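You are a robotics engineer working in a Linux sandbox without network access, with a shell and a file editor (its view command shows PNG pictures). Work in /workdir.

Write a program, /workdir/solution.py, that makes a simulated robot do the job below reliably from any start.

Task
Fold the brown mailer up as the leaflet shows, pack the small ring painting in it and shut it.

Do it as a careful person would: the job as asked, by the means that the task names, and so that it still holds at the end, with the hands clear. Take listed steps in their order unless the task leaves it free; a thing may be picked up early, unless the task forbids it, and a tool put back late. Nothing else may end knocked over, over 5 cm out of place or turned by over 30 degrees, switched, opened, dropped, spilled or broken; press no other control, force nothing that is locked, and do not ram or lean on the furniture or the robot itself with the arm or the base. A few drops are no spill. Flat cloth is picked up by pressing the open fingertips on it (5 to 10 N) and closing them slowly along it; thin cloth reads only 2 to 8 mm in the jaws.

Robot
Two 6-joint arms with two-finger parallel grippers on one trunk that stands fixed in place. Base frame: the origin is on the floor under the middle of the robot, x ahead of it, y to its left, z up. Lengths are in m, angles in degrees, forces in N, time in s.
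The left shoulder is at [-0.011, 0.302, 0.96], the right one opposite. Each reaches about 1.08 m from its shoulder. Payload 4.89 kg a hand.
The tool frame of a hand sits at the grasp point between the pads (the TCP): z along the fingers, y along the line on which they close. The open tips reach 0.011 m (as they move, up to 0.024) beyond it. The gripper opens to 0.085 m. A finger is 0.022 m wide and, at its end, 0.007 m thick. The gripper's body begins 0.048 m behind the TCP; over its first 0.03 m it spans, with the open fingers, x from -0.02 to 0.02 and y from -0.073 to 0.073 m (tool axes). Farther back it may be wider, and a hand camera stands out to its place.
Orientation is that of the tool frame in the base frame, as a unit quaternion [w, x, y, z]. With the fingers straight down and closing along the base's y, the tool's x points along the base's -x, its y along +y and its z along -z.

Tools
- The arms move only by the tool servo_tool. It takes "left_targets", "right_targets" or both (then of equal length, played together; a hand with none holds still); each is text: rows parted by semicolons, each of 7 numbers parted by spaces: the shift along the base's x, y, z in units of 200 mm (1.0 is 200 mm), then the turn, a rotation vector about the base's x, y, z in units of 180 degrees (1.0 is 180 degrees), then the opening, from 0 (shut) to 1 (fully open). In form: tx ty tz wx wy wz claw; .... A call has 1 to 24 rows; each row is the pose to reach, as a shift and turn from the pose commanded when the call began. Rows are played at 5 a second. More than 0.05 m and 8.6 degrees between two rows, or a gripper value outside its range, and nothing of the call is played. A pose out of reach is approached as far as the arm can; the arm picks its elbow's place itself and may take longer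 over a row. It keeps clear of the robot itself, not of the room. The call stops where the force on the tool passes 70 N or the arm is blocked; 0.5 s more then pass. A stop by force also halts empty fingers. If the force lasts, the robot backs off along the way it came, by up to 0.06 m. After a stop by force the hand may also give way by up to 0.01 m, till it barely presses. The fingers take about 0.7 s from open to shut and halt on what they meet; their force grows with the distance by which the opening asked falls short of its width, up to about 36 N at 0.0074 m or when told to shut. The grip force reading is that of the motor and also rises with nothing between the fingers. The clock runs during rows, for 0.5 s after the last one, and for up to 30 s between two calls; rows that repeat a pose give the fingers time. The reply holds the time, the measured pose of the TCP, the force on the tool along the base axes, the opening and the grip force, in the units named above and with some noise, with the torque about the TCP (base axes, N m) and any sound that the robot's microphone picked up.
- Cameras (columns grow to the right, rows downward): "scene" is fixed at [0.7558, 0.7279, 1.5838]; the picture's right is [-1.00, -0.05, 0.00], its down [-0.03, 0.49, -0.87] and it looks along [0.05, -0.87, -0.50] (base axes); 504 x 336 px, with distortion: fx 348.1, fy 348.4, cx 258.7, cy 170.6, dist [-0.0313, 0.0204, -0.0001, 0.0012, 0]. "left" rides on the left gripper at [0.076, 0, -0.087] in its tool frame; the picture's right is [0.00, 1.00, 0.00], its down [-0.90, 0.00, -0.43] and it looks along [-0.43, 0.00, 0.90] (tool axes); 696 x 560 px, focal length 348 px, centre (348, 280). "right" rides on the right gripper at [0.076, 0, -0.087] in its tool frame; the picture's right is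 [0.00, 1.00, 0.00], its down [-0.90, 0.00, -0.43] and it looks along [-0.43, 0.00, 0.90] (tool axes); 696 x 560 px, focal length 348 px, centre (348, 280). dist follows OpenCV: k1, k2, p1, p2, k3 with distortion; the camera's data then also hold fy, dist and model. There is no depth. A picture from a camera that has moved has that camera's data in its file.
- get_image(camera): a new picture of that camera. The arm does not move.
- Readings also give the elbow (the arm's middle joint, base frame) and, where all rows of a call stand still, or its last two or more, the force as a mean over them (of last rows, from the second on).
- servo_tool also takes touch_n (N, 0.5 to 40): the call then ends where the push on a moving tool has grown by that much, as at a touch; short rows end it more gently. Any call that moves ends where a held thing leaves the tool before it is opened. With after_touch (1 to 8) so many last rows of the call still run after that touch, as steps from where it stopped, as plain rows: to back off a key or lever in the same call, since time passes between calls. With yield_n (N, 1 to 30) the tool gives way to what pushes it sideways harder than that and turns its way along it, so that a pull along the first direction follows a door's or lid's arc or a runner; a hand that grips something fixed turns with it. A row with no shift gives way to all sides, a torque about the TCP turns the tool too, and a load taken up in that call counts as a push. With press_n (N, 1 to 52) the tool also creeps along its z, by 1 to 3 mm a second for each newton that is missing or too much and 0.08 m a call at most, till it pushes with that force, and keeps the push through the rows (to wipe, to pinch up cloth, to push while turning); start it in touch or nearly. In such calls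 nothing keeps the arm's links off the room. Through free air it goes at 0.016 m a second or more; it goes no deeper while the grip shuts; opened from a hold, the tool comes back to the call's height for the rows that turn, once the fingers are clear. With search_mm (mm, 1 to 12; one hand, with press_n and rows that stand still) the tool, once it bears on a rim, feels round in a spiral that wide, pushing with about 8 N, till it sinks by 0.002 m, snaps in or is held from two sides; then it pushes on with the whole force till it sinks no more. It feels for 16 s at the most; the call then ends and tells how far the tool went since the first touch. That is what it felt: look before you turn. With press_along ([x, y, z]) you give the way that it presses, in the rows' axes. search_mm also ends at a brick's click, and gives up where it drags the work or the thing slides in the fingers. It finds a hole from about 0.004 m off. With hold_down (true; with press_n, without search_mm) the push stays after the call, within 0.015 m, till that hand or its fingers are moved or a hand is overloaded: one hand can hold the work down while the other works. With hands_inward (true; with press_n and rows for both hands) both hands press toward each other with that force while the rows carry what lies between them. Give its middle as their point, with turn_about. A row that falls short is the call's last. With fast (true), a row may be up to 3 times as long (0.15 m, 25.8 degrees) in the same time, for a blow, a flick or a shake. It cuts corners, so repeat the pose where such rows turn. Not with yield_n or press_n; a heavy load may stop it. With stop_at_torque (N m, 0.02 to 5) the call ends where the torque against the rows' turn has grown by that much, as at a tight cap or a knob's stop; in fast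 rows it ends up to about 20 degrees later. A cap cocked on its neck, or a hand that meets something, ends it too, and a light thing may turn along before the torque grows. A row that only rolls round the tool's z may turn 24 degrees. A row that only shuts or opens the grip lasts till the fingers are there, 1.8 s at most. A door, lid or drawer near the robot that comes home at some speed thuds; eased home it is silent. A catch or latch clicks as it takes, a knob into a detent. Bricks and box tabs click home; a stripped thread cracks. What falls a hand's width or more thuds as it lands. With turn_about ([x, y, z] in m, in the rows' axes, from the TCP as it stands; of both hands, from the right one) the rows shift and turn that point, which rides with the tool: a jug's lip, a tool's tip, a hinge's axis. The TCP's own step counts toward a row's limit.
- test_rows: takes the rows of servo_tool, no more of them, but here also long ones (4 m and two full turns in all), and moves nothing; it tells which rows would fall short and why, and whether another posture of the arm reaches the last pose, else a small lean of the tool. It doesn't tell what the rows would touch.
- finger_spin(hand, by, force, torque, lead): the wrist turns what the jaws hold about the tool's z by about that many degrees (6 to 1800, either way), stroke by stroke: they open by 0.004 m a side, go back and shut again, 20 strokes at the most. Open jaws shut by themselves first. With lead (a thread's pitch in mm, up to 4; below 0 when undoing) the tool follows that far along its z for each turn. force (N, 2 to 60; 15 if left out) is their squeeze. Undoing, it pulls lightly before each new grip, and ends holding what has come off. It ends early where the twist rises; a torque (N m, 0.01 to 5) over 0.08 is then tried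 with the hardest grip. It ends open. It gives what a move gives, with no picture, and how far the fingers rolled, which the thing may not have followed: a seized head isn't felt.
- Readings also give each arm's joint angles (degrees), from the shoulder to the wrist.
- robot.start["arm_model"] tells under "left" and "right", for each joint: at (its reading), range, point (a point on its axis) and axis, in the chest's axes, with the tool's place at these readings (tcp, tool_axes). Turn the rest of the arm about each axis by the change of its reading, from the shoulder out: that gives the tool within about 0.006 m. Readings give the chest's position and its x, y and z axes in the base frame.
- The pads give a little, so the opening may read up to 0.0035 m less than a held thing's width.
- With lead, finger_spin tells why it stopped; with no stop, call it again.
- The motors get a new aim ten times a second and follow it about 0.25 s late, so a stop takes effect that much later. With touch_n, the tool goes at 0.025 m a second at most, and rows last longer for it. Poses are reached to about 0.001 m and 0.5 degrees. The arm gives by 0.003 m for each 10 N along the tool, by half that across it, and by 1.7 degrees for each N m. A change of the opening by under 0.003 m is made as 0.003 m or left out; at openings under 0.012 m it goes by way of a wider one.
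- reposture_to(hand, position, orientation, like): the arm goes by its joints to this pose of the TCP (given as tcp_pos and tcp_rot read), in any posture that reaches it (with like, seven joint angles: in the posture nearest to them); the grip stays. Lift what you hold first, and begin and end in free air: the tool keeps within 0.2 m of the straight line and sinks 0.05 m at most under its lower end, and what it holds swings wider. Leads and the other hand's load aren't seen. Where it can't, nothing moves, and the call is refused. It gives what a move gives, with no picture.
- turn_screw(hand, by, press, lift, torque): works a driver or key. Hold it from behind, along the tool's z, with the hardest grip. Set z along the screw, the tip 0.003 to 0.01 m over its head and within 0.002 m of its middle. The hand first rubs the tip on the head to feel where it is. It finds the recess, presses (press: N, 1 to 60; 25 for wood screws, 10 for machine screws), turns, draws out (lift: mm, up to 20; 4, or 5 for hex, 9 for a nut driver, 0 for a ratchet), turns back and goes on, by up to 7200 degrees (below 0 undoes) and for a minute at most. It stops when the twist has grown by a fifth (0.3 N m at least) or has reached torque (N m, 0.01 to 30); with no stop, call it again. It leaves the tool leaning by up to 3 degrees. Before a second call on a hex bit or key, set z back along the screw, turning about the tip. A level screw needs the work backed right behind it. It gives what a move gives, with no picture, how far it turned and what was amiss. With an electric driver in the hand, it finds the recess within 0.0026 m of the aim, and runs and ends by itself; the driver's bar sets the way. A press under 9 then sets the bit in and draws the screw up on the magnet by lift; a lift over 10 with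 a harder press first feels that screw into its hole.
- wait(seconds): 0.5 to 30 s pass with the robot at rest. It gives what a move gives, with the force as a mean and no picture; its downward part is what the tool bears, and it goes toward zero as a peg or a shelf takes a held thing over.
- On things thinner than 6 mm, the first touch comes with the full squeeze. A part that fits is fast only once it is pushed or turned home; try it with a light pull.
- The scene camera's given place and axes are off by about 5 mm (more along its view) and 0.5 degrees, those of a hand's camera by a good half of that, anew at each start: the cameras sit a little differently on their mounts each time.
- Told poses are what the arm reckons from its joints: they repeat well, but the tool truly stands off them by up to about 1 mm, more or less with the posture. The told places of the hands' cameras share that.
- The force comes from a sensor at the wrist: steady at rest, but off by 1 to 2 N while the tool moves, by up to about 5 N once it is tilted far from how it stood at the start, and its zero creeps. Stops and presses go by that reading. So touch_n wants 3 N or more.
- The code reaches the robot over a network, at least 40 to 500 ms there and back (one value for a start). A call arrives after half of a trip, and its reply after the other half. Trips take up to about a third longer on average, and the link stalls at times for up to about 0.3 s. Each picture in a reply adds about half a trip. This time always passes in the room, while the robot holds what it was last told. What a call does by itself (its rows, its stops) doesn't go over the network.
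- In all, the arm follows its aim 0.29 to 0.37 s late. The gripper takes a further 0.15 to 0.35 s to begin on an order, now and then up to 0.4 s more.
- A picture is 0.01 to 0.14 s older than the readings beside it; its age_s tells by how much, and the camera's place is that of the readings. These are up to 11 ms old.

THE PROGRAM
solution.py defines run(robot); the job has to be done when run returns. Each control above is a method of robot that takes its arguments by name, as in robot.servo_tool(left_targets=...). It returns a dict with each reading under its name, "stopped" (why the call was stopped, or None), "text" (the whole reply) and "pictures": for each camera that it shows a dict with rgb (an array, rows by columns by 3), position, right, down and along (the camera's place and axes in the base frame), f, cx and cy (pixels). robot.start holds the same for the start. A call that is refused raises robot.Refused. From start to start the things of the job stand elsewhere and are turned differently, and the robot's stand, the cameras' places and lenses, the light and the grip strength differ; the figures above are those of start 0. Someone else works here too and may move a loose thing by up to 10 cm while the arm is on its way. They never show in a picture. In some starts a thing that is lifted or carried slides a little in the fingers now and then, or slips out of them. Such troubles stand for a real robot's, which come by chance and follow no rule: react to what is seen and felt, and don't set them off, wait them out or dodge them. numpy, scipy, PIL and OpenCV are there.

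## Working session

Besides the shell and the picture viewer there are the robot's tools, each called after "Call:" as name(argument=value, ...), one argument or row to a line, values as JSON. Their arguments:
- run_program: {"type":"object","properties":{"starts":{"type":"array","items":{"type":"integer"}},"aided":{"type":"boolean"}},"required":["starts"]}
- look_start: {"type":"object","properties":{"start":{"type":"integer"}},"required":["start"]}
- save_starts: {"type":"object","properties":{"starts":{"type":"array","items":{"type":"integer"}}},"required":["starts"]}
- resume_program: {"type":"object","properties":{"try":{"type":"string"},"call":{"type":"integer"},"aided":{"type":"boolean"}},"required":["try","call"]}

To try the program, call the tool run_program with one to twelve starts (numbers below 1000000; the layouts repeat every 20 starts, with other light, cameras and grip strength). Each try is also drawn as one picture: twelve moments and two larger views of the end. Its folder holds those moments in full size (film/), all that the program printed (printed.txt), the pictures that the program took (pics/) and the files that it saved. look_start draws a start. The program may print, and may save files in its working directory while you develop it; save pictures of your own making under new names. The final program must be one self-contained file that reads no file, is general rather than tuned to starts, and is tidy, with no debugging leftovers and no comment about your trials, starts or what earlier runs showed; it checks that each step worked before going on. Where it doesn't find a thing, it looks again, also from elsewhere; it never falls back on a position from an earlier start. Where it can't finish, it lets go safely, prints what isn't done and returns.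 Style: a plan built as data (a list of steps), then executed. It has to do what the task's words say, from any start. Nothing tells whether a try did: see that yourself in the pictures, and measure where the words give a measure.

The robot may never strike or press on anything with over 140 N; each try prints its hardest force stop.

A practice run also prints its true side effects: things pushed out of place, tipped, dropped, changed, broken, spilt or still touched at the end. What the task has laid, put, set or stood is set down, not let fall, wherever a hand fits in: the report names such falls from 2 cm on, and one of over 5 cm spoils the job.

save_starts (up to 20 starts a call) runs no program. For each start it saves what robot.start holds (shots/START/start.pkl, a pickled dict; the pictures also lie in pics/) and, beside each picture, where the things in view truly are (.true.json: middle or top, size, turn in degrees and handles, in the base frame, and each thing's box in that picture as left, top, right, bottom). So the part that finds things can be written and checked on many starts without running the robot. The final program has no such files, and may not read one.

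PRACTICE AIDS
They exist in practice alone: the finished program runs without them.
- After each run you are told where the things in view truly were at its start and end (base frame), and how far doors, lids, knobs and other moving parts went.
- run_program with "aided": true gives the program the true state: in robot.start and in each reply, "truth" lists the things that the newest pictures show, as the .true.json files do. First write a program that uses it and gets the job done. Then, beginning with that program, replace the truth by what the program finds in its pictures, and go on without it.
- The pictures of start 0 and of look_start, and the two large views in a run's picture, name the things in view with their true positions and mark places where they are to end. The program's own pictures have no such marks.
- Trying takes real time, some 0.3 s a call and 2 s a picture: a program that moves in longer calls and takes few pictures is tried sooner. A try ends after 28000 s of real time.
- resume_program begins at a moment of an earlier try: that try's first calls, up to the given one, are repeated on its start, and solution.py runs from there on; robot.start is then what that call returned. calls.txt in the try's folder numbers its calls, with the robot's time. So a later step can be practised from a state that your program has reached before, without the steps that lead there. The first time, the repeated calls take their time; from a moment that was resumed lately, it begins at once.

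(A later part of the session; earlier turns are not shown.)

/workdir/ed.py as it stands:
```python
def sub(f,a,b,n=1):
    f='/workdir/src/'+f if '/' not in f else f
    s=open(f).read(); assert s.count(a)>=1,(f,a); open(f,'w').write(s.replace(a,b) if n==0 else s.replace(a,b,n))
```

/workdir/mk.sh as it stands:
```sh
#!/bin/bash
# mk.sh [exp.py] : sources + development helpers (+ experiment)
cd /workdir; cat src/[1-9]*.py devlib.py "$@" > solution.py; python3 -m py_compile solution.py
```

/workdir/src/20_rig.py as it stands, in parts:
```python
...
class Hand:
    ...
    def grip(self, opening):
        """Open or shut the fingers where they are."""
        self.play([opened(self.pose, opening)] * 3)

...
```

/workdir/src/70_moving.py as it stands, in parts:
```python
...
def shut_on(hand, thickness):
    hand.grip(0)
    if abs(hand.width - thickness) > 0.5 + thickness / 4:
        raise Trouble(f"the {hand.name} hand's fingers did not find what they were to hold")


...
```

```bash
cd /workdir && cat src/70_moving.py
```

```text
# ---------------------------------------------------------------- finding things and moving the mailer about

WORK_DEPTH = 70.0   # mm from the counter's edge to the mailer's middle: a finger then fits under its near side
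PRESSED_TIP = 2.2   # mm above the counter that a fingertip reads when it presses on the flat card
DRAG_LEAD = 1.24    # the fingertips creep on the card, so they go this much farther than it is to go
# Where the flat blank can be pinched, on either side of it.
SPOTS = [(45, -88), (75, -88), (116, -85), (116, -95), (182, -28), (182, 28), (120, 86), (118, 95), (103, 190),
         (45, 256), (0, 256)]


def glimpse_blank(job):
    """The first sight of the blank and the counter's edge; the hand turns and tips till it has both."""
    hand, view = job.right, View(job.robot.start["pictures"]["right"], job.right)
    start = hand.pose
    for tip, turn in ((0, 0), (20, 0), (20, 45), (20, -45), (35, 0), (0, 0)):
        if tip or turn or hand.pose is not start:
            hand.move((start[0], turning(UP, turn) @ turning([0, -1, 0], tip) @ start[1], FULL_OPEN), settle=1)
            view = job.picture()
        hand.brown = card_tint(view)
        state, share = find_blank(view)
        job.room.edge = find_counter_edge([view], MM * state["z"], job.left.arm.base) if share > 0.6 else None
        if job.edge:
            return job.note_mailer(state)
    raise Trouble("no flat mailer is to be seen on the counter")


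def adjust_camera(job, height=None):
    """Correct the camera's mount so that all first views agree on the blank, at this height if it is known."""
    views, state = job.first_views
    spreads = dict(x=20, y=20, yaw=5, **({"z": 20} if height is None else {}))
    state, share = MAILER.fit([(view, card_evidence(view, job.edge)) for view in views],
                              state if height is None else {**state, "z": height / MM}, spreads, job.right.mount)
    if share < 0.7:
        raise Trouble("the pictures disagree on where the mailer lies")
    above = [view for view in views if job.edge.to_local(view.told_place)[1] > -30] or views
    edge = find_counter_edge(above, MM * state["z"], job.left.arm.base, job.edge) or job.edge
    job.room.edge = Frame([*edge.origin[:2], MM * state["z"]], edge.yaw)
    job.first_views = views, state


def survey(job):
    """Look the counter over, from several sides."""
    job.right.mount[:] = 0
    if job.box is None:
        glimpse_blank(job)
    else:
        job.look()
    middle = job.box.to_base(BLANK_MIDDLE)
    views = [job.view_of(middle + MM * along * job.edge.u, azimuth)
             for along, azimuth in ((0, 0), (200, -90), (-220, -90), (0, -180))]
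    job.first_views = views, state_of(job.box, {})
    adjust_camera(job)
    job.note_mailer(job.first_views[1])
    job.ground = Ground(job.edge, *job.first_views)
    painting, share = find_painting(views, job.edge)
    job.painting = painting if share > 0.05 else None
    job.look_for_painting()


def close_in(job, hand, ready, stand_off, thing="mailer"):
    """Go to the pose along the fingers, after a last glance at the thing."""
    hand.travel(backed(ready, stand_off), settle=1)
    job.confirm(thing)
    hand.approach(ready)


def shut_on(hand, thickness):
    hand.grip(0)
    if abs(hand.width - thickness) > 0.5 + thickness / 4:
        raise Trouble(f"the {hand.name} hand's fingers did not find what they were to hold")


def take_hold(job, hand, pose, opening, stand_off, thing="mailer"):
    close_in(job, hand, opened(pose, opening), stand_off, thing)
    shut_on(hand, CARD if thing == "mailer" else PAINTING_THICKNESS)


def let_go(hand, opening, way):
    """Open the fingers and draw them back."""
    hand.grip(opening)
    hand.move(backed(hand.pose, way))


def press_floor(job, above, force):
    """The right hand's shut fingers go to the card and press; `above` gives their pose for a height."""
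    hand = job.right
    hand.travel(above(150), settle=1)
    job.confirm()
    hand.move(above(75))
    hand.approach(above(14))
    hand.touch(above(-6), 5)
    hand.press(force, hold=True)
    if hand.force[2] < force / 2 or abs(job.box.to_local(hand.tip)[2] - CARD) > 9:
        raise Trouble("the right hand did not come to bear on the card")


def drag_blank(job):
    """Press on the flat blank and draw it to the counter's edge. The press also tells the counter's height."""
    hand, box = job.right, job.box
    station = job.edge.to_local(folding_station(job).to_base(BLANK_MIDDLE))[0]
    way = min((job.edge.at(station + along, WORK_DEPTH) - box.to_base(BLANK_MIDDLE) for along in range(-120, 161, 20)),
              key=lambda way: np.linalg.norm(way) / MM / 4 + crowding(
                  job, [Frame(box.origin + part * way, box.yaw) for part in np.linspace(0, 1, 8)]))
    spot = max(itertools.product((-40, 0, 40), (0, 30, 90)), key=lambda spot: -abs(job.edge.to_local(
        box.at(*spot) + way)[1] - WORK_DEPTH) - abs(spot[0]) - abs(spot[1] - 30))
    axes = max((tool_axes(dipping(job.edge.v, pitch), heading(job.edge.yaw + side))
                for pitch in (90, 80) for side in (-90, -45, -135, 0)),
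               key=lambda axes: min(AMPLE_ROOM, hand.room_at(
                   [tip_pose(box.at(*spot, height), axes) for height in (150, 0)], job.left.joints)))
    press_floor(job, lambda height: tip_pose(box.at(*spot, height), axes), 17)
    height = hand.tip[2]
    hand.press(17, moved(hand.pose, DRAG_LEAD * way), hold=True)
    height = min(height, hand.tip[2]) - MM * PRESSED_TIP
    hand.rise(20)
    if not job.height_felt:
        adjust_camera(job, height)
        job.height_felt = True
    job.note_mailer(state_of(Frame([*(box.origin + way)[:2], job.edge.origin[2]], box.yaw), job.folds))
    hand.move(moved(hand.pose, 0.07 * UP))


def crowding(job, frames, folds=None):
    """A cost for how near the mailer comes to other things in these places."""
    points = card_points(job.folds if folds is None else folds)
    short = [max(0.0, 25 - job.ground.gap(frame.to_base(points))) for frame in frames]
    return 5 * (max(short) + np.mean(short))


def course(job, goal, turn, middle, via=None):
    """The mailer's places on its way to the goal. It turns about its point `middle`: at `via`, or as it goes."""
    stops = [(job.box.to_base(middle), 0)] + ([] if via is None else [(via, 0), (via, turn)])
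    stops += [(goal.to_base(middle), turn)]
    frames = [job.box]
    for (first, turned), (last, to_turn) in zip(stops, stops[1:]):
        count = int(np.ceil(max(np.linalg.norm(last - first) / 0.02, abs(to_turn - turned) / 7)))
        frames += [Frame(first + part * (last - first), job.box.yaw + turned + part * (to_turn - turned)).shifted(
            -middle[0], -middle[1]) for part in np.arange(1, count + 1) / max(count, 1)]
    return frames


def blank_grips(job, frames):
    """Ways for the left hand to pinch the overhanging blank, each with its poses for as long as it overhangs."""
    for pitch, (u, v), side, way, camera in itertools.product((0, 12), SPOTS, (1, -1), range(0, 360, 15), (1, -1)):
        overhanging = itertools.takewhile(lambda frame: job.edge.to_local(frame.at(side * u, v))[1] < -22
                                          and abs(wrap(frame.yaw + way - job.edge.yaw - 90)) < 55, frames)
        yield [tipped(pinch(frame, "base", {}, (side * u, v), way, camera, lift=0.7 + pitch / 1.4), pitch)
               for frame in overhanging]


def wall_grips(job, frames):
    """Ways for the right hand to carry the box along by its front wall."""
    for (u, way), camera in itertools.product(((0, 90), (20, 110), (-20, 70)), (1, -1)):
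        yield [pinch(frame, "front", job.folds, (u, -84), way, camera, lift=0.5) for frame in frames]


def clear_of_card(job, pose):
    centres = pose[0] + MM * GRIPPER_BALLS[:, :3] @ pose[1].T
    return gap_between(centres, GRIPPER_BALLS[:, 3], job.room.things["mailer"]) > 14


def alike(job, box, place):
    miss = job.edge.to_local(box.origin) - job.edge.to_local(place.origin)
    return abs(miss[0]) < 20 and abs(miss[1]) < 8 and abs(wrap(box.yaw - place.yaw)) < 4


def longest_grip(job, hand, grips, stand_off):
    """The poses of that grip which the hand can keep up longest."""
    best = (0, -np.inf, [])
    for poses in sorted((poses for poses in grips if poses[1:] and clear_of_card(job, poses[0])), key=len, reverse=True):
        if len(poses) < best[0] or best[:2] >= (len(poses), AMPLE_ROOM):
            break
        rooms = list(itertools.takewhile(lambda room: room > 4, (
            hand.room_at(closing_in(pose, stand_off) + [before], hand.other.joints)
            for before, pose in zip(poses[:1] + poses, poses))))
        best = max(best, (len(rooms), min(rooms + [AMPLE_ROOM]), poses[:len(rooms)]), key=lambda option: option[:2])
    return best[2]


def stroke(job, goal, passed):
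    """Slide the mailer toward the goal as far as one grip takes it, but not back to a place that it has `passed`."""
    hand, grips, middle, opening, stand_off = ((job.left, blank_grips, BLANK_MIDDLE, 38, 80) if job.flat else
                                               (job.right, wall_grips, np.zeros(3), 31, 55))
    turn, along = wrap(goal.yaw - job.box.yaw), job.edge.to_local(goal.to_base(middle))[0]
    vias = [None] + [job.edge.at(along + u, depth) for u in range(-120, 161, 20)
                     for depth in ([WORK_DEPTH] if job.flat else [WORK_DEPTH, 50, 130])]
    courses = [course(job, goal, way, middle, via) for via in vias for way in (turn, turn - np.sign(turn) * 360)]
    for frames in sorted(courses, key=lambda frames: 3 * len(frames) + crowding(job, frames))[:12]:
        poses = longest_grip(job, hand, grips(job, frames), stand_off)
        end = frames[len(poses) - 1]
        if len(poses) >= min(4, len(frames)) and not any(alike(job, end, place) for place in passed):
            take_hold(job, hand, poses[0], opening, stand_off)
            hand.move(*poses[1:])
            job.note_mailer(state_of(end, job.folds))
            return let_go(hand, opening, stand_off)
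    raise Trouble("no grip is found that would move the mailer on")


def bring(job, goal):
    """Slide the mailer about till it is seen at the goal."""
    passed = []
    while not alike(job, job.box, goal):
        if len(passed) == 10:
            raise Trouble("the mailer does not get to where it is needed")
        passed.append(job.box)
        if job.flat and job.edge.to_local(job.box.to_base(BLANK_MIDDLE))[1] > WORK_DEPTH + 30:
            drag_blank(job)
        else:
            stroke(job, goal, passed)
        job.look()


def room_for(job, tasks):
    """The least room that the tasks leave: each is a hand, its poses, and the pose of the other hand meanwhile."""
    room = AMPLE_ROOM + 6
    for hand, poses, other in tasks:
        beside = None if other is None else hand.other.arm.solve(other)
        room = min(room, hand.room_at(poses, beside))
    return room


def worth(room):
    """What room is worth against other costs: the first few degrees count most."""
    return min(10 * room, 100 * room - 180)


def places(job, shifts, depths, turns):
    """Places for the mailer: shifted along the counter from where it is, at a depth from the edge, and turned."""
    here = job.edge.to_local(job.box.origin)[0]
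    return [Frame(job.edge.at(here + shift, depth), job.edge.yaw + turn)
            for shift, depth, turn in itertools.product(shifts, depths, turns)]


def shift_to(job, place):
    return (place.origin - job.box.origin) @ job.edge.u / MM


def folding_station(job, side=1):
    """Where the tray is folded: at the counter's edge, with this side toward the robot."""
    def turned(box, side):
        return Frame(box.origin, box.yaw + 90 - 90 * side)

    def merit(place):
        tasks = [(job.left, [backed(ear_pinch(place, wall, angle), way) for angle, way in
                             ((0, 70), (0, 0), (70, 0), (WALL_OVERFOLD, 0), (86, 60))], None) for wall in ENDS]
        for near in (1, -1):
            box = turned(place, near)
            hold = floor_hold(box, near, CARD)
            tasks += [(job.right, [floor_hold(box, near, 150), hold], None),
                      (job.left, [ear_push(box, near, end, 90) for end in (1, -1)], hold),
                      (job.left, side_raise(box, near)[::8] + side_roll(box, near, (45, 90)), hold)]
        clamp = ear_clamp(box, 1)
        tasks += [(job.right, [backed(clamp, 70), clamp], None),
                  (job.left, ear_draw(box, -1)[::5] + side_squeeze(box, -1)[:1], clamp)]
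        return (worth(room_for(job, tasks)) - crowding(job, [place], {})
                - crowding(job, [Frame(place.origin, yaw) for yaw in range(0, 360, 20)], UPRIGHT) / 3
                - 10 * abs(wrap(place.yaw + 90 - job.edge.yaw)) - abs(shift_to(job, place)) / 20)

    if "folding" not in job.stations:
        job.stations["folding"] = max(places(job, range(-300, 301, 20), [WORK_DEPTH], (-90, -100, -80)), key=merit)
    return turned(job.stations["folding"], side)


def turned_station(job):
    return folding_station(job, -1)


def packing_station(job):
    """Where the painting is put in: well on the counter, with the lid behind the box and so out of the way."""
    def merit(box):
        packing = 2 * best_pick(job, picks, box).merit() if picks else 0
        return packing - crowding(job, [box]) + (job.edge.to_local(box.origin)[1] - abs(shift_to(job, box) - 60)) / 10

    if "packing" not in job.stations:
        picks = painting_picks(job)
        job.stations["packing"] = max(places(job, range(-180, 221, 40), (100, 140), (0, -30)), key=merit)
    return job.stations["packing"]


def closing_station(job):
    """Where the box is shut: there both hands reach its lid."""
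    def merit(box):
        flap = [flap_pinch(box, 0, 0), flap_pinch(box, -18, 104)]
        tasks = [(job.right, flap, None), (job.left, [backed(tray_hold(box), 60), tray_hold(box)], None),
                 (job.right, lid_tuck(box)[::2], None)]
        for side in (1, -1):
            holder, hold = job.left if side > 0 else job.right, lid_hold(box, side)
            tasks += [(holder, [backed(hold, 80), hold], None),
                      (holder.other, [wing_push(box, side, 0, 50), wing_push(box, side, WING_OVERFOLD)], hold)]
        return (worth(room_for(job, tasks)) - crowding(job, [box]) - abs(wrap(box.yaw - job.edge.yaw - 60)) / 3
                + job.edge.to_local(box.origin)[1] - abs(shift_to(job, box)) / 50)

    if "closing" not in job.stations:
        job.stations["closing"] = max(places(job, range(-180, 211, 30), (WORK_DEPTH, 50), range(30, 91, 15)), key=merit)
    return job.stations["closing"]
```

```bash
cd /workdir && cat src/80_skills.py; cat src/50_poses.py
```

```text
# ---------------------------------------------------------------- folding, packing and shutting

OVERHANG_DEPTH = 16.0   # mm from the counter's edge to the middle of a painting that is to be pinched there


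class Pick(namedtuple("Pick", "hand tilt grip room awkwardness poses", defaults=((),))):
    """A way to take the painting and, by its `poses`, to stand it in the box."""

    def merit(self):
        return worth(self.room) / 3 - self.awkwardness


def fold_wall(job, wall):
    """The left hand takes the wall by its ear, bends it well past upright and eases it back."""
    hand, box, start = job.left, job.box, job.folds.get(wall, 0.0)
    take_hold(job, hand, ear_pinch(box, wall, start), 36, 70)
    hand.move(*[ear_pinch(box, wall, angle) for angle in np.linspace(start, WALL_OVERFOLD, 20)[1:]])
    hand.dwell()
    hand.move(*[ear_pinch(box, wall, angle) for angle in np.linspace(WALL_OVERFOLD, 90, 9)[1:]])
    hand.grip(25)
    hand.move(backed(hand.pose, 60), moved(backed(hand.pose, 60), 0.05 * box.u))


def hold_floor(job, side):
    box = job.box
    press_floor(job, lambda height: floor_hold(box, side, height), 20)


def leave_floor(job):
    job.right.rise(15)
    job.right.move(moved(job.right.pose, 0.13 * UP))


def fold_ears(job, side):
    """The right hand holds the floor down; the left one sweeps both ears of this side into the box."""
    hand, box = job.left, job.box
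    outward = MM * side * box.u
    hold_floor(job, side)
    for end in (1, -1):
        start = ear_push(box, side, end, 0, gap=16)
        arc = [ear_push(box, side, end, angle) for angle in np.linspace(0, EAR_OVERFOLD, 14)]
        hand.travel(moved(start, 60 * outward))
        hand.move(start, *arc)
        hand.dwell()
        hand.move(moved(arc[-1], 125 * outward))
    hand.move(moved(hand.pose, 50 * outward))
    leave_floor(job)


def hold_walls(job, side):
    """Walls that lean outward would lift their ears into the side wall's way.

    So the left hand draws the walls upright by the near ears, and the right hand clamps the far ones.
    """
    hand, clamp = job.left, opened(ear_clamp(job.box, -side), 46)
    above, ready, *draw = ear_draw(job.box, side)
    job.right.travel(backed(clamp, 75))
    hand.travel(above)
    close_in(job, job.right, clamp, 75)
    hand.approach(ready)
    for pose in draw:
        hand.move(pose, shift=0.006, settle=1)
    shut_on(job.right, CARD)
    hand.move(moved(hand.pose, 0.06 * UP))


def lock_side(job, side):
    """From above it, squeeze the double wall and press its tabs into the floor; tell whether they click home."""
    hand, box = job.left, job.box
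    hand.move(side_pose(box, side, 95, 17, 90, 45), shift=0.008)
    hand.sounds = ""
    hand.move(*side_squeeze(box, side), settle=5)
    if hand.width > 16:
        raise Trouble("the inner wall did not go down into the box")
    hand.grip(30)
    hand.move(side_pose(box, side, 105, 70, 90, 30), side_pose(box, side, 87, 66, 90), settle=3)
    hand.touch(side_pose(box, side, 87, 50, 90), 5)
    hand.press(22)
    hand.rise(30)
    return "click" in hand.sounds


def roll_side(job, side):
    """The left hand raises the side wall, rolls it over the ears and locks it."""
    hand, box = job.left, job.box
    first = not job.locked
    (hold_walls if first else hold_floor)(job, side)
    ready, *raising = side_raise(box, side, 100 if job.folds.get(("outer", side), 0) < 15 else 50)
    hand.travel(ready, settle=3)
    hand.move(*raising)
    hand.move(*side_roll(box, side, range(0, 61, 6)))
    hand.move(*side_roll(box, side, range(66, 91, 6)))
    for _ in range(3):
        if lock_side(job, side):
            job.locked |= side_wall(side)
            break
        hand.move(side_pose(box, side, 100, 75, 90, 50), settle=5)
    hand.move(side_pose(box, side, 230, 100, 70))
    if first:
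        let_go(job.right, 30, 90)
    else:
        leave_floor(job)


def painting_picks(job):
    """The ways to take the painting, the handiest first. A grip that is askew would turn the holder."""
    middle, axes = painting_pose(job.painting)
    ups = [up for up in (axes[:, 1], -axes[:, 1]) if up[2] > -0.5]
    skews = range(-24, 25, 4) if job.painting["lean"] > 45 else [0]
    picks = []
    for hand, tilt, along, up, skew in itertools.product((job.right, job.left), range(20, 81, 10),
                                                         (axes[:, 0], -axes[:, 0]), ups, skews):
        grip = painting_grip(middle, turning(up, skew) @ along, up, tilt, min(FULL_OPEN, 50 + 1.5 * abs(skew)))
        fingers = finger_balls(grip[2])
        room = min(AMPLE_ROOM, hand.room_at(closing_in(grip, 70) + [moved(grip, 0.06 * UP)]),
                   job.room.gap_to_counter(grip[0] + MM * fingers[:, :3] @ grip[1].T, fingers[:, 3]))
        if room > 1:
            picks.append(Pick(hand, tilt, grip, room, skew ** 2 / 12 + abs(tilt - 40) / 8 + 2 * (hand is job.left)))
    return sorted(picks, key=Pick.merit, reverse=True)


def best_pick(job, picks, box):
    """The best of these ways with the box at this place: the arm has to pass its lid and to reach into it."""
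    card, laying, best = box.to_base(card_points(job.folds)), laying_side(job, box)[0], None
    for pick, side in itertools.product(picks, (1, -1)):
        if best and best.merit() >= pick.merit():
            break
        hand, poses = pick.hand, standing_poses(box, side, pick.tilt)
        room = min(pick.room, laying, hand.room_at(poses + [backed(poses[-1], 90)], hand.other.home_joints),
                   hand.gap_to(card, [backed(pick.grip, 70), pick.grip]) / 3)
        swing = np.abs(hand.arm.solve(poses[0]) - hand.arm.solve(pick.grip)).max() if room > 0 else 0
        option = pick._replace(room=room, awkwardness=pick.awkwardness + swing / 15, poses=poses)
        best = max(best or option, option, key=Pick.merit)
    return best


def draw_painting(job):
    """Lying flat, the painting is too wide for the fingers: two fingertips draw it till it overhangs the edge."""
    edge, rim = job.edge, job.edge.to_local(PAINTING.rim(job.painting)[0])
    along, depth, _ = edge.to_local(painting_pose(job.painting)[0])
    behind = rim[np.abs(np.abs(rim[:, 0] - along) - 28) < 6, 1].max() + PAD_HALF_WIDTH

    def stroke_with(pitch, camera):
        return [tip_pose(edge.at(along, v, height), tool_axes(dipping(edge.v, pitch), camera * edge.v), 50)
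                for v, height in ((behind + 20, 90), (behind + 20, 7), (behind - depth + OVERHANG_DEPTH, 7))]

    hand, poses = max(((hand, stroke_with(pitch, camera)) for hand in (job.right, job.left)
                       for pitch in (90, 75, 60) for camera in (-1, 1)),
                      key=lambda option: min(AMPLE_ROOM, option[0].room_at(option[1])))
    hand.travel(poses[0])
    hand.approach(poses[1])
    hand.move(poses[2], shift=0.012)
    clear = moved(hand.pose, 0.008 * edge.v)
    hand.move(clear, moved(clear, 0.12 * UP))


def laying_side(job, box):
    """The room, and the side that the right hand's camera is best turned away from, to lay the painting down."""
    return max((min(AMPLE_ROOM + 6, job.right.room_at(laying_poses(box, side) + painting_descent(box, side)[::3])), side)
               for side in (1, -1))


def stand_painting(job):
    """Take the painting from its holder, or from where it has slipped to, and stand it against the front wall."""
    job.look_for_painting()
    for _ in range(4):
        if job.painting["lean"] > 45 or job.edge.to_local(painting_pose(job.painting)[0])[1] < OVERHANG_DEPTH + 6:
            break
        draw_painting(job)
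        job.look_for_painting()
    box, picks = job.box, painting_picks(job)
    if not picks or best_pick(job, picks, box).room < 1:
        del job.stations["packing"]
        raise Trouble("the painting cannot be brought to the box where that stands")
    hand, _, grip, _, _, (over, low, down) = best_pick(job, picks, box)
    take_hold(job, hand, grip, grip[2], 70, "painting")
    corners = (job.room.things.pop("painting")[::6] - grip[0]) @ grip[1] / MM
    hand.load = np.c_[corners, np.full(len(corners), 6.0)]
    hand.move(moved(hand.pose, 0.03 * UP), shift=0.01)
    hand.move(moved(hand.pose, 0.03 * UP))
    hand.travel(over)
    hand.move(low)
    hand.touch(down, 3)
    hand.load = hand.load[:0]
    job.note_painting(leaning_painting(box))
    let_go(hand, 34, 90)
    job.left.go_home()


def lay_painting(job):
    """Lay the leaning painting flat on the box's floor."""
    if job.painting["lean"] < 45:
        return
    hand, box = job.right, job.box
    side = laying_side(job, box)[1]
    middle, axes = painting_pose(job.painting)
    _, *carry, down = laying_poses(box, side)
    take_hold(job, hand, painting_grip(middle, side * box.u, axes[:, 1], 0), 40, 70, "painting")
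    hand.move(*carry, shift=0.02)
    hand.touch(down, 3)
    if hand.width < PAINTING_THICKNESS / 2:
        raise Trouble("the painting has slipped from the fingers")
    for pose in painting_descent(box, side):
        hand.move(pose, settle=1)
    clear = moved(hand.pose, -0.006 * box.v)
    hand.move(clear, moved(clear, 0.12 * UP))


def fold_wing(job, side):
    """One hand holds the lid while the other sweeps this wing in."""
    box = job.box
    holder, pusher = (job.left, job.right) if side > 0 else (job.right, job.left)
    start = wing_push(box, side, 0, gap=12)
    beside = moved(start, 0.045 * side * box.u)
    pusher.travel(moved(beside, -0.07 * box.v))
    take_hold(job, holder, lid_hold(box, side), 40, 80)
    pusher.move(beside, start, *[wing_push(box, side, angle) for angle in np.linspace(0, WING_OVERFOLD, 14)])
    pusher.dwell()
    out = wing_push(box, side, 75, gap=25)
    pusher.move(wing_push(box, side, 110), wing_push(box, side, 75), out, moved(out, 0.06 * side * box.u))
    let_go(holder, 40, 80)
    job.left.move(moved(job.left.pose, -0.1 * job.edge.v))


def fold_flap(job):
    """The left hand holds the tray while the right one bends the flap over the lid's edge."""
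    hand, box, start = job.right, job.box, job.folds.get("flap", 0.0)
    hand.travel(backed(opened(flap_pinch(box, 0, start), 36), 70))
    take_hold(job, job.left, tray_hold(box), 24, 60)
    take_hold(job, hand, flap_pinch(box, 0, start), 36, 70)
    hand.move(*[flap_pinch(box, -18 * min(1, 1.5 * part), start + (104 - start) * part)
                for part in np.arange(1, 15) / 14], settle=6)
    hand.move(flap_pinch(box, -9, 80), flap_pinch(box, 0, 58))
    let_go(hand, 30, 60)
    let_go(job.left, 24, 60)
    job.left.move(moved(job.left.pose, -0.1 * box.u))


def shut_lid(job):
    """Tuck the flap in behind the front wall and press the lid home."""
    hand, box, start = job.right, job.box, job.folds.get("lid", 0.0)
    ready, first, *rest = lid_tuck(box, start) if start < 60 else [lid_press(box, lid) for lid in (45, 62)]
    hand.travel(ready, settle=1)
    job.confirm()
    hand.approach(first)
    for pose in rest:
        hand.move(pose, shift=0.012, settle=1)
    hand.touch(moved(lid_press(box, 90), -0.004 * UP), 8)
    hand.press(15)
    hand.rise(8)
    hand.move(moved(hand.pose, 0.08 * UP))


# ---------------------------------------------------------------- poses of the hands

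ENDS = {"front": -1, "back": 1}
WALL_OVERFOLD, EAR_OVERFOLD, WING_OVERFOLD = 147.0, 145.0, 148.0    # card springs back by about 60 degrees


def dipping(way, pitch):
    """The unit vector that points `pitch` degrees below the level direction `way`."""
    return way * cosd(pitch) - UP * sind(pitch)


def vantage(target, azimuth, slant, span):
    """The camera `span` mm from the target, which it sees above the open fingers."""
    inward = -heading(azimuth)
    axes = tool_axes(dipping(inward, 108 - slant), -inward)
    return target - MM * span * dipping(inward, 90 - slant) - axes @ CAMERA_PLACE, axes, FULL_OPEN


def pinch(box, panel, folds, spot, way, camera, lift=0.0):
    """The pads on both faces of a panel. The tips' `spot` and the fingers' `way` are given on the flat blank."""
    turn, shift = fold(folds)[panel]
    axes = box.axes @ turn @ tool_axes(heading(way), camera * heading(way + 90))
    return tip_pose(box.to_base(turn @ [*spot, CARD / 2] + shift + lift * UP), axes)


def dip(angle):
    """While the card that they raise is still low, the fingers point down a little: the wrist then clears the stand."""
    return max(0.0, 14 - angle / 4)


def ear_pinch(box, wall, angle):
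    """The ear on side +1 is the handle by which a wall is folded."""
    end, ear = ENDS[wall], (f"{wall} ear", 1)
    return pinch(box, ear, {wall: angle, ear: dip(angle)}, (116, 85 * end), 180 + 30 * end, end, lift=1.0)


def floor_hold(box, side, height):
    """The shut fingers over the box's floor, leaning away from `side`, where the other hand works."""
    return tip_pose(box.at(-38 * side, -10, height), tool_axes(dipping(side * box.u, 70), -side * box.u))


def sweep(hinge, radius, angle, pitch, gap):
    """Where the shut fingertips, dipping by `pitch`, push an upright tab that has turned in by `angle`."""
    along, normal = np.array([cosd(angle), -sind(angle)]), np.array([sind(angle), cosd(angle)])
    stand_off = CARD / 2 + gap + PAD_HALF_WIDTH * abs(normal[1]) + TIP_THICKNESS * sind(pitch) * normal[0]
    return hinge + radius * along + stand_off * normal


def ear_push(box, side, end, angle, gap=0.0):
    u, v = sweep((90, BASE_V + 1), 42, angle, 42, gap)
    return tip_pose(box.at(side * u, end * v, 13), tool_axes(dipping(-side * box.u, 42), -box.v))


def ear_draw(box, side):
    """Each finger comes down on one ear of this side; as the fingers close, they pull both walls upright."""
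    return [tip_pose(box.at(side * u, 0, height), tool_axes(-UP, side * box.u), opening) for u, height, opening in
            ((98, 100, 85), (98, 66, 85), (97, 55, 85), (96, 51, 76), (95, 49, 66), (94, 47, 58))]


def ear_clamp(box, side):
    """The tips of both ears of this side between the pads; held so, the ears keep both walls as they stand."""
    return tip_pose(box.at(side * 90, 8, 12), tool_axes(dipping(box.v, 58), box.v))


def side_pose(box, side, u, height, pitch, opening=0.0):
    """At a side wall, with the pad's end of the lower, or outer, finger at `u` and `height`."""
    inward = -side * box.u
    middle = box.at(side * u, -8, height) + MM * opening / 2 * dipping(inward, pitch - 90)
    return tip_pose(middle, tool_axes(dipping(inward, pitch), -box.v), opening)


def side_raise(box, side, lever=100):
    """From under the side panel, `lever` mm from its crease: raise the outer wall, then open the fingers against it.

    The fingers slide toward the crease all the while, so that they do not lift the box. They open
    slowly, or the lower one would ride over the wall's upper edge.
    """
    poses = [side_pose(box, side, u, -20, dip(0)) for u in (230, BASE_U + lever)]
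    for angle in range(0, 91, 9):
        radius, under = np.interp(angle, (0, 90), (lever, 45)), CARD / 2 + TIP_THICKNESS * cosd(angle)
        poses.append(side_pose(box, side, BASE_U + radius * cosd(angle) + under * sind(angle),
                               CARD / 2 + radius * sind(angle) - under * cosd(angle), dip(angle)))
    return poses + [side_pose(box, side, 95, 45 - opening / 10, -6, opening)
                    for opening in range(12, 67, 9) for _ in range(2)]


def side_roll(box, side, pitches):
    """The lower finger holds the outer wall; as the hand tips, the upper one rolls the inner wall over it."""
    return [side_pose(box, side, 95, 38, pitch, np.interp(pitch, (0, 90), (66, 45))) for pitch in pitches]


def side_squeeze(box, side):
    """Shut the fingers on the double wall while they sink along it."""
    stages = ((37, 15), (30, 11), (24, 9), (19, 9), (14, 9.5), (9, 10), (5, 10))
    return [side_pose(box, side, 95, height, 90, opening) for opening, height in stages for _ in range(2)]


def painting_grip(middle, along, up, tilt, opening=0.0):
    """The pads on the painting's faces near its top; the hand leans by `tilt` toward the end that `along` points to."""
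    axes = tool_axes(-up * cosd(tilt) - along * sind(tilt), up * sind(tilt) - along * cosd(tilt))
    return opened(tip_pose(middle + MM * (min(38, tilt) * along + 27 * up), axes, PAINTING_THICKNESS), opening)


def leaning_grip(box, side, v, angle, lift, tilt, opening=0.0):
    """That grip when the painting's lower edge is `lift` mm over the floor at `v` and it leans to the front."""
    up, face = dipping(-box.v, -angle), dipping(box.v, angle - 90)
    middle = box.at(0, v, CARD + lift) + MM * (PAINTING_HEIGHT * up + PAINTING_THICKNESS * face) / 2
    return painting_grip(middle, side * box.u, up, tilt, opening)


def standing_poses(box, side, tilt):
    """The painting comes upright over the box and is let down against the front wall."""
    return ([painting_grip(box.at(0, -35, 120), side * box.u, UP, tilt)]
            + [leaning_grip(box, side, *PAINTING_LEAN, lift, tilt) for lift in (25, -4)])


def laying_poses(box, side):
    """The right hand takes the leaning painting from above and draws its foot to the back wall."""
    return [leaning_grip(box, side, v, angle, lift, 0)
            for v, angle, lift in ((*PAINTING_LEAN, 0), (-38, 72, 4), (0, 60, 4), (44, 45, 4), (44, 45, -4))]


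def painting_descent(box, side):
    """The painting's upper edge rests on one pad and slides down it while the hand comes upright."""
    poses = []
    for v, angle, pitch, opening, overlap in ((44, 45, 48, 21, 17), (46, 40, 57, 29, 14), (48, 34, 67, 37, 11),
                                              (50, 28, 76, 45, 9), (52, 22, 83, 52, 7), (53, 17, 87, 57, 5),
                                              (58, 12, 90, 62, 2)):
        edge = box.at(0, v, CARD) + MM * PAINTING_HEIGHT * dipping(-box.v, -angle)
        fingers, across = dipping(box.v, pitch), dipping(box.v, pitch - 90)
        poses.append(tip_pose(edge + MM * (overlap * fingers + opening / 2 * across),
                              tool_axes(fingers, -side * box.u), opening))
    return poses


WING_STYLES = {1: (25, 45), -1: (10, 15)}   # side -> the holding hand's lean and the pushing hand's dip


def lid_hold(box, side):
    """The upright lid held from above, leaning away from the wing on `side`."""
    return pinch(box, "lid", UPRIGHT, (-15 * side, 223), -90 + side * WING_STYLES[side][0], -side)


def wing_push(box, side, angle, gap=0.0):
    pitch = WING_STYLES[side][1]
    u, v = sweep((LID_U, BASE_V), 31, angle, pitch, gap)
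    return tip_pose(box.at(side * u, v, 120), tool_axes(dipping(-side * box.u, pitch), -box.v))


def tray_hold(box):
    return pinch(box, "front", UPRIGHT, (-42, -93), 60, 1)


def flap_pinch(box, lid, flap):
    return pinch(box, "flap", {**UPRIGHT, "lid": lid, "flap": flap}, (0, FLAP_HINGE_V + 10), -90, 1)


def roof_points(box, lid, flap):
    """Where the rear fingertip meets the lid, and the front one the flap, from outside."""
    placed = fold({**UPRIGHT, "lid": lid, "flap": flap})
    return [box.to_base(placed[name][0] @ [0, FLAP_HINGE_V + way, 0] + placed[name][1])
            for name, way in (("lid", -46), ("flap", 28))]


def roof_pose(box, lid, flap):
    """The open fingers astride the flap's crease: their opening sets the flap's angle, their place the lid's."""
    rear, front = roof_points(box, lid, flap)
    return tip_pose((rear + front) / 2, tool_axes(cross(box.u, front - rear), box.u),
                    np.linalg.norm(rear - front) / MM)


def one_finger(box, point, finger, pitch, opening):
    """The rear (-1) or front (+1) fingertip on `point`, the hand dipping toward the front."""
    return tip_pose(point - finger * MM * opening / 2 * dipping(-box.v, pitch - 90),
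                    tool_axes(dipping(-box.v, pitch), box.u), opening)


def lid_tuck(box, start=0.0):
    """Catch the flap, bend it under the lid and bring the lid down till the flap is behind the front wall."""
    def since(lid):
        return start + lid * (1 - start / 77)

    caught = [one_finger(box, roof_points(box, since(lid), flap)[1] + MM * gap * dipping(box.v, -55 - start),
                         1, pitch + 0.75 * start, 70)
              for lid, flap, pitch, gap in ((0, 55, 66, 25), (0, 55, 66, 2), (14, 62, 62, 0))]
    bent = [roof_pose(box, since(lid), flap) for lid, flap in
            ((22, 75), (24, 90), (25, 105), (26, 122), (45, 122), (65, 122), (77, 120))]
    return caught + bent + [lid_press(box, 77, 98, 54), lid_press(box, 77)]


def lid_press(box, lid, pitch=90, opening=70):
    return one_finger(box, roof_points(box, lid, 90)[0], -1, pitch, opening)
```

```bash
cd /workdir && cat exp/log.py && cat devlib.py | head -60 && cat ed.py && cat src/10_geo.py | head -40
```

```text
# ---- development: logging
ONLY[:]=[]
NAMES={'front':'front wall','back':'back wall','lid':'lid','flap':'tuck flap'}
for _s,_n in ((1,'right'),(-1,'left')):
    for _a,_b in (('front ear','front ear'),('back ear','back ear'),('outer','outer wall'),('top','wall top'),('inner','inner wall'),('wing','lid wing')): NAMES[_a,_s]=_n+' '+_b
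def truefolds(r):
    T=things(r); return {k:T['brown mailer '+n]['now'] for k,n in NAMES.items() if 'brown mailer '+n in T}
DEV=dict(step='',n=0,truth=None,calls=0)
def note(*a):
    with open('log.txt','a') as f: print(*a,file=f)
def keep_state(job):
    return dict(box=job.box,folds=dict(job.folds),painting=job.painting,locked=dict(job.locked),edge=job.room.edge,things=dict(job.room.things),ground=job.ground,stations=dict(job.stations),felt=job.height_felt)
def plain(x):
    if isinstance(x,Frame): return ('Frame',x.origin,x.yaw)
    if isinstance(x,Ground): return ('Ground',x.edge.origin,x.edge.yaw,x.gaps)
    if isinstance(x,dict): return {k:plain(v) for k,v in x.items()}
    return x
def unplain(x):
    if isinstance(x,tuple) and x and isinstance(x[0],str) and x[0]=='Frame': return Frame(*x[1:])
    if isinstance(x,tuple) and x and isinstance(x[0],str) and x[0]=='Ground':
        g=Ground.__new__(Ground); g.edge=Frame(*x[1:3]); g.gaps=x[3]; return g
    if isinstance(x,dict): return {k:unplain(v) for k,v in x.items()}
    return x
def _picture(job):
    import sys
    hand=job.right
    r=job.robot.get_image(camera=hand.name); pic=r['pictures'][hand.name]; DEV['truth']=r; DEV['calls']+=1
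    f=sys._getframe(1); tag=f.f_code.co_name; tag=f.f_back.f_code.co_name if tag=='view_of' else tag
    st=keep_state(job); st.pop('ground'); st.pop('things')
    e=dict(pic=dict(pic),truth=r.get('truth'),hand=hand.name,tag=tag,step=DEV['step'],mount=hand.mount.copy(),brown=job.right.brown,state=plain(st),t=max(h.reply['t'] for h in (job.left,job.right)),
           L={k:v for k,v in job.left.reply.items() if k.startswith('left_')},R={k:v for k,v in job.right.reply.items() if k.startswith('right_')})
    pickle.dump(e,open('p%03d.pkl'%DEV['n'],'wb')); 
    T=things(r) if r.get('truth') else {}
    note(' pic %d %s'%(DEV['n'],tag),angles(r) if T and tag=='look' and DEV.get('angles') else ''); DEV['n']+=1
    return View(pic,hand)
Job.picture=_picture
class Spy:
    def __init__(s,robot): s.robot=robot; s.start=robot.start; s.Refused=robot.Refused; s.get_image=robot.get_image; s.wait=robot.wait; s.test_rows=robot.test_rows; s.job=None
    def servo_tool(s,**kw):
        import sys
        r=s.robot.servo_tool(**kw); DEV['calls']+=1; n='left' if 'left_targets' in kw else 'right'; f=sys._getframe(1); names=[]
        while f and len(names)<5: names.append(f.f_code.co_name+(':%d'%f.f_lineno if len(names)>=1 else '')); f=f.f_back
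        names=[x for x in names if not x.startswith(('play','_carry','carry_out','run'))]
        h=getattr(s.job,n); old=h.reply; h.reply=r; b=s.job.box; F=h.force; t=h.tip; w=h.width; h.reply=old
        extra={k:v for k,v in r.items() if ('reach' in k or not k.startswith(('left','right','chest'))) and k not in('text','t','truth','pictures','stopped') and not k.startswith(('hardest','stops so'))}
        note('  %d t%.0f %s'%(DEV['calls'],r['t'],n[0]),'/'.join(x.split(':')[0] for x in names[:3][::-1]),b.to_local(t).round(1) if b else '','w%.1f'%w,(F@b.axes).round(1) if b else '',' '.join((k[:50]+':'+str(v)[:90*('reach' in k or 'heard' in k)]) for k,v in extra.items()),(r['stopped'] or '')[:70]*(not extra))
        if any(p in x for p in DEV.get('peek',()) for x in names):
            T={}
            for c in DEV.get('cams',('right',)): T.update(things(s.robot.get_image(camera=c))); DEV['calls']+=1
            q={'truth':list(T.values())}; note('      ',angles(q).split('([')[0],'box %s %.1f tilt %s'%(b.to_local(truebox(q).origin)[:2].round(1),wrap(truebox(q).yaw-b.yaw),T['brown mailer'].get('tilt')) if 'brown mailer' in T else '',
                 (b.to_local(T['small ring painting']['centre']).round(0),T['small ring painting']['tilt']) if 'small ring painting' in T and 'painting' in DEV['step'][1] else '')
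        return r
_carry_out=carry_out
def carry_out(job,step):
    i=PLAN.index(step); DEV['step']=(i,step.name); note('STEP',i,step.name,'calls',DEV['calls'])
    pickle.dump(dict(state=plain(keep_state(job)),calls=DEV['calls'],n=DEV['n'],hands={h.name:dict(pose=h.pose,home=h.home,mount=h.mount,brown=h.brown) for h in (job.left,job.right)},
                     model={k:job.robot.start[k] for k in ('arm_model','chest position')}),open('step%02d.pkl'%i,'wb'))
    if i>=DEV.get('stop',99): return True
    return _carry_out(job,step)
_print=print
def print(*a,**k):
    _print(*a,**k)
    if 'file' not in k: note('PRINT',*a)
_Job_init=Job.__init__
def _init(job,robot):
    spy=Spy(robot); spy.job=job
    if 'resume' in DEV:
        S=pickle.load(open('/workdir/runs/%s/step%02d.pkl'%DEV['resume'],'rb')); r=robot.wait(seconds=0.5); spy.start={**r,**S['model']}
    _Job_init(job,spy)
    if 'resume' in DEV:
        s=unplain(S['state']); job.box,job.folds,job.painting,job.locked,job.room.edge,job.room.things,job.ground,job.stations,job.height_felt=[s[k] for k in ('box','folds','painting','locked','edge','things','ground','stations','felt')]
        for h in (job.left,job.right): h.__dict__.update(S['hands'][h.name])
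        DEV['calls']=S['calls']+1; DEV['n']=S['n']
        global carry_out
        inner=carry_out; carry_out=lambda job,step: True if PLAN.index(step)<DEV['resume'][1] else inner(job,step)
Job.__init__=_init

def short(k): return k if isinstance(k,str) else {'front ear':'fe','back ear':'be'}.get(k[0],k[0])+'+-'[k[1]<0]
def _T():
    r=DEV['truth']; return things(r) if r and r.get('truth') else {}
_find_mailer=find_mailer
def find_mailer(view,evidence,last,hoped,locked,turns):
    st,share=_find_mailer(view,evidence,last,hoped,locked,turns); txt=''; tf={}
    if 'brown mailer' in _T():
        b=truebox(DEV['truth']); tf=truefolds(DEV['truth']); txt='err %s y%.1f'%(b.to_local(frame_of(st).origin).round(1),wrap(st['yaw']-b.yaw))
    note('  SEE %.0f%%'%(100*share),txt,'moved %s y%.0f'%(frame_of(last).to_local(frame_of(st).origin)[:2].round(0),wrap(st['yaw']-last['yaw'])),
         ' '.join('%s %.0f%s'%(short(k),a,'/%.0f'%tf[k] if k in tf else '') for k,a in st.items() if k in PANELS and k not in locked))
    return st,share
_agreement=agreement
def agreement(*a):
    x=_agreement(*a); note('  AGREE %.0f%%'%(100*x)); return x
def _perr(st):
    p=_T().get('small ring painting')
    return None if st is None else 'lean %.0f heel %.0f'%(st['lean'],st['heel'])+(' err %s y%.1f tilt %s'%(Frame(p['centre'],p['yaw']).to_local(painting_pose(st)[0]).round(1),wrap(2*(st['yaw']-p['yaw']))/2,p['tilt']) if p else '')
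_find_painting,_find_packed=find_painting,find_packed
def find_painting(*a):
    st,share=_find_painting(*a); note('  PAINT %.0f%%'%(100*share),_perr(st)); return st,share
def find_packed(*a):
    st=_find_packed(*a); note('  PACKED',_perr(st)); return st

# ---- development only
import json, pickle, os, time
np.set_printoptions(suppress=True,precision=4,linewidth=200)
ONLY=['lid']
def things(r):
    t=r['truth']; t=t['things'] if isinstance(t,dict) else t
    return {x['name']:x for x in t}
def angles(r):
    if 'truth' not in r: return ''
    T=things(r); m=T.get('brown mailer',{})
    return ', '.join('%s %.0f'%(k[13:].replace('right','R').replace('left','L').replace(' wall',''),v['now']) for k,v in sorted(T.items()) if 'now' in v and abs(v['now'])>1.5 and (not ONLY or any(o in k for o in ONLY)))+' '+str((m.get('centre'),m.get('yaw'),m.get('tilt')))
def truebox(r):
    T=things(r); ref={'brown mailer':('centre',0,0),'brown mailer back wall':('pivot',0,61.5),'brown mailer front wall':('pivot',0,-61.5),'brown mailer left outer wall':('pivot',-93.2,0),'brown mailer right outer wall':('pivot',93.2,0)}
    A=[];Bq=[]; ys=[np.radians(T['brown mailer']['yaw'])]
    for k,(f,u,v) in ref.items():
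        if k in T: A.append([u/1000,v/1000]); Bq.append(T[k][f][:2])
    yaw=ys[0]; A=np.array(A);Bq=np.array(Bq)
    if len(A)>=4:
        a=A-A.mean(0); b=Bq-Bq.mean(0); y2=np.arctan2((a[:,0]*b[:,1]-a[:,1]*b[:,0]).sum(),(a*b).sum()); yaw=yaw+0.5*((y2-yaw+np.pi)%(2*np.pi)-np.pi)
    R=np.array([[np.cos(yaw),-np.sin(yaw)],[np.sin(yaw),np.cos(yaw)]])
    return Frame([*(Bq-A@R.T).mean(0),0.911],np.degrees(yaw))
def startdata(k): return pickle.load(open(f'/workdir/shots/{k if os.path.exists(f"/workdir/shots/{k}") else k%20}/start.pkl','rb'))
def trueedge(k):
    "origin at the foot of the left base; u along the edge to the right, v into the counter"
    a,c=json.load(open('/workdir/edges.json'))[str(k%20)]; n=heading(a); L=np.array([0.06,0.42,0.911])
    return Frame(L+n*(c-n@L),a-90)
def say(h,tag='',fr=None):
    r=h.reply; F=h.force; p=h.measured(0); t=p[0]+p[1][:,2]*tip_reach(h.width)*MM
    extra={k:v for k,v in r.items() if not k.startswith(('left','right','chest')) and k not in('text','t','truth','pictures','stopped')}
    if fr: t=fr.to_local(t); F=F@fr.axes
    print('%-10s t%.0f %s tip'%(tag,r['t'],h.name[0]),np.round(t,1 if fr else 4),'w%.1f F'%h.width,np.round(F,1),angles(r),extra or '',(r['stopped'] or '')[:60])
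def explain(h,poses):
    other=h.other.arm.body(h.other.joints)
    for i,p in enumerate(poses):
        j=h.arm.solve(p)
        if j is None: print('  no IK at',i,h.room.edge.to_local(p[0]).round(0)); continue
        b=h.arm.body(j); g=distance.cdist(b,other)/MM-BODY_RADII[:,None]-BODY_RADII
        print(' ',i,h.room.edge.to_local(p[0]).round(0),j.round(0),'slack %.0f self %.0f %s counter %.0f stand %.0f air %.0f'%(h.arm.slack(j),g.min(),tuple(int(x) for x in np.unravel_index(g.argmin(),g.shape)),h.room.gap_to_counter(b[3:],BODY_RADII[3:]),h.arm.gap_to_stand(b[11:],BODY_RADII[11:]),h.room_at([p],None,True)))
def sub(f,a,b,n=1):
    f='/workdir/src/'+f if '/' not in f else f
    s=open(f).read(); assert s.count(a)>=1,(f,a); open(f,'w').write(s.replace(a,b) if n==0 else s.replace(a,b,n))
import copy
import itertools
import re
from collections import namedtuple

import cv2
import numpy as np
from scipy import ndimage, optimize
from scipy.spatial import distance
from scipy.spatial.transform import Rotation

# ---------------------------------------------------------------- geometry

UP = np.array([0.0, 0.0, 1.0])
MM = 0.001


class Trouble(Exception):
    """A step did not work and cannot be put right."""


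def unit(v):
    v = np.asarray(v, float)
    return v / np.linalg.norm(v)


def cosd(angle):
    return np.cos(np.radians(angle))


def sind(angle):
    return np.sin(np.radians(angle))


def wrap(angle):
    return (angle + 180.0) % 360.0 - 180.0


def heading(angle):
    return np.array([cosd(angle), sind(angle), 0.0])
```

```bash
cd /workdir && cp -r src bak/src_114 && python3 - <<'E'
from ed import sub
sub('src/70_moving.py','''def shut_on(hand, thickness):
    hand.grip(0)
    if abs(hand.width - thickness) > 0.5 + thickness / 4:
''','''def shut_on(hand, thickness):
    """Shut the fingers on a thing of this thickness; it reads thicker if it lies askew between them."""
    hand.grip(0)
    if not 0.75 * thickness - 0.5 < hand.width < thickness + 4.6:
''')
E
grep -n "^CARD\|^PAINTING_" src/30_model.py; grep -n "shut_on" src/*.py; echo TRIES=3 > exp/x.py; ./mk.sh exp/log.py exp/x.py
```

```text
5:CARD = 3.0
90:CARD_COVER = {name: at_height(cover(panel[3], 16), CARD / 2) for name, panel in PANELS.items()}
src/70_moving.py:69:def shut_on(hand, thickness):
src/70_moving.py:78:    shut_on(hand, CARD if thing == "mailer" else PAINTING_THICKNESS)
src/80_skills.py:65:    shut_on(job.right, CARD)
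```

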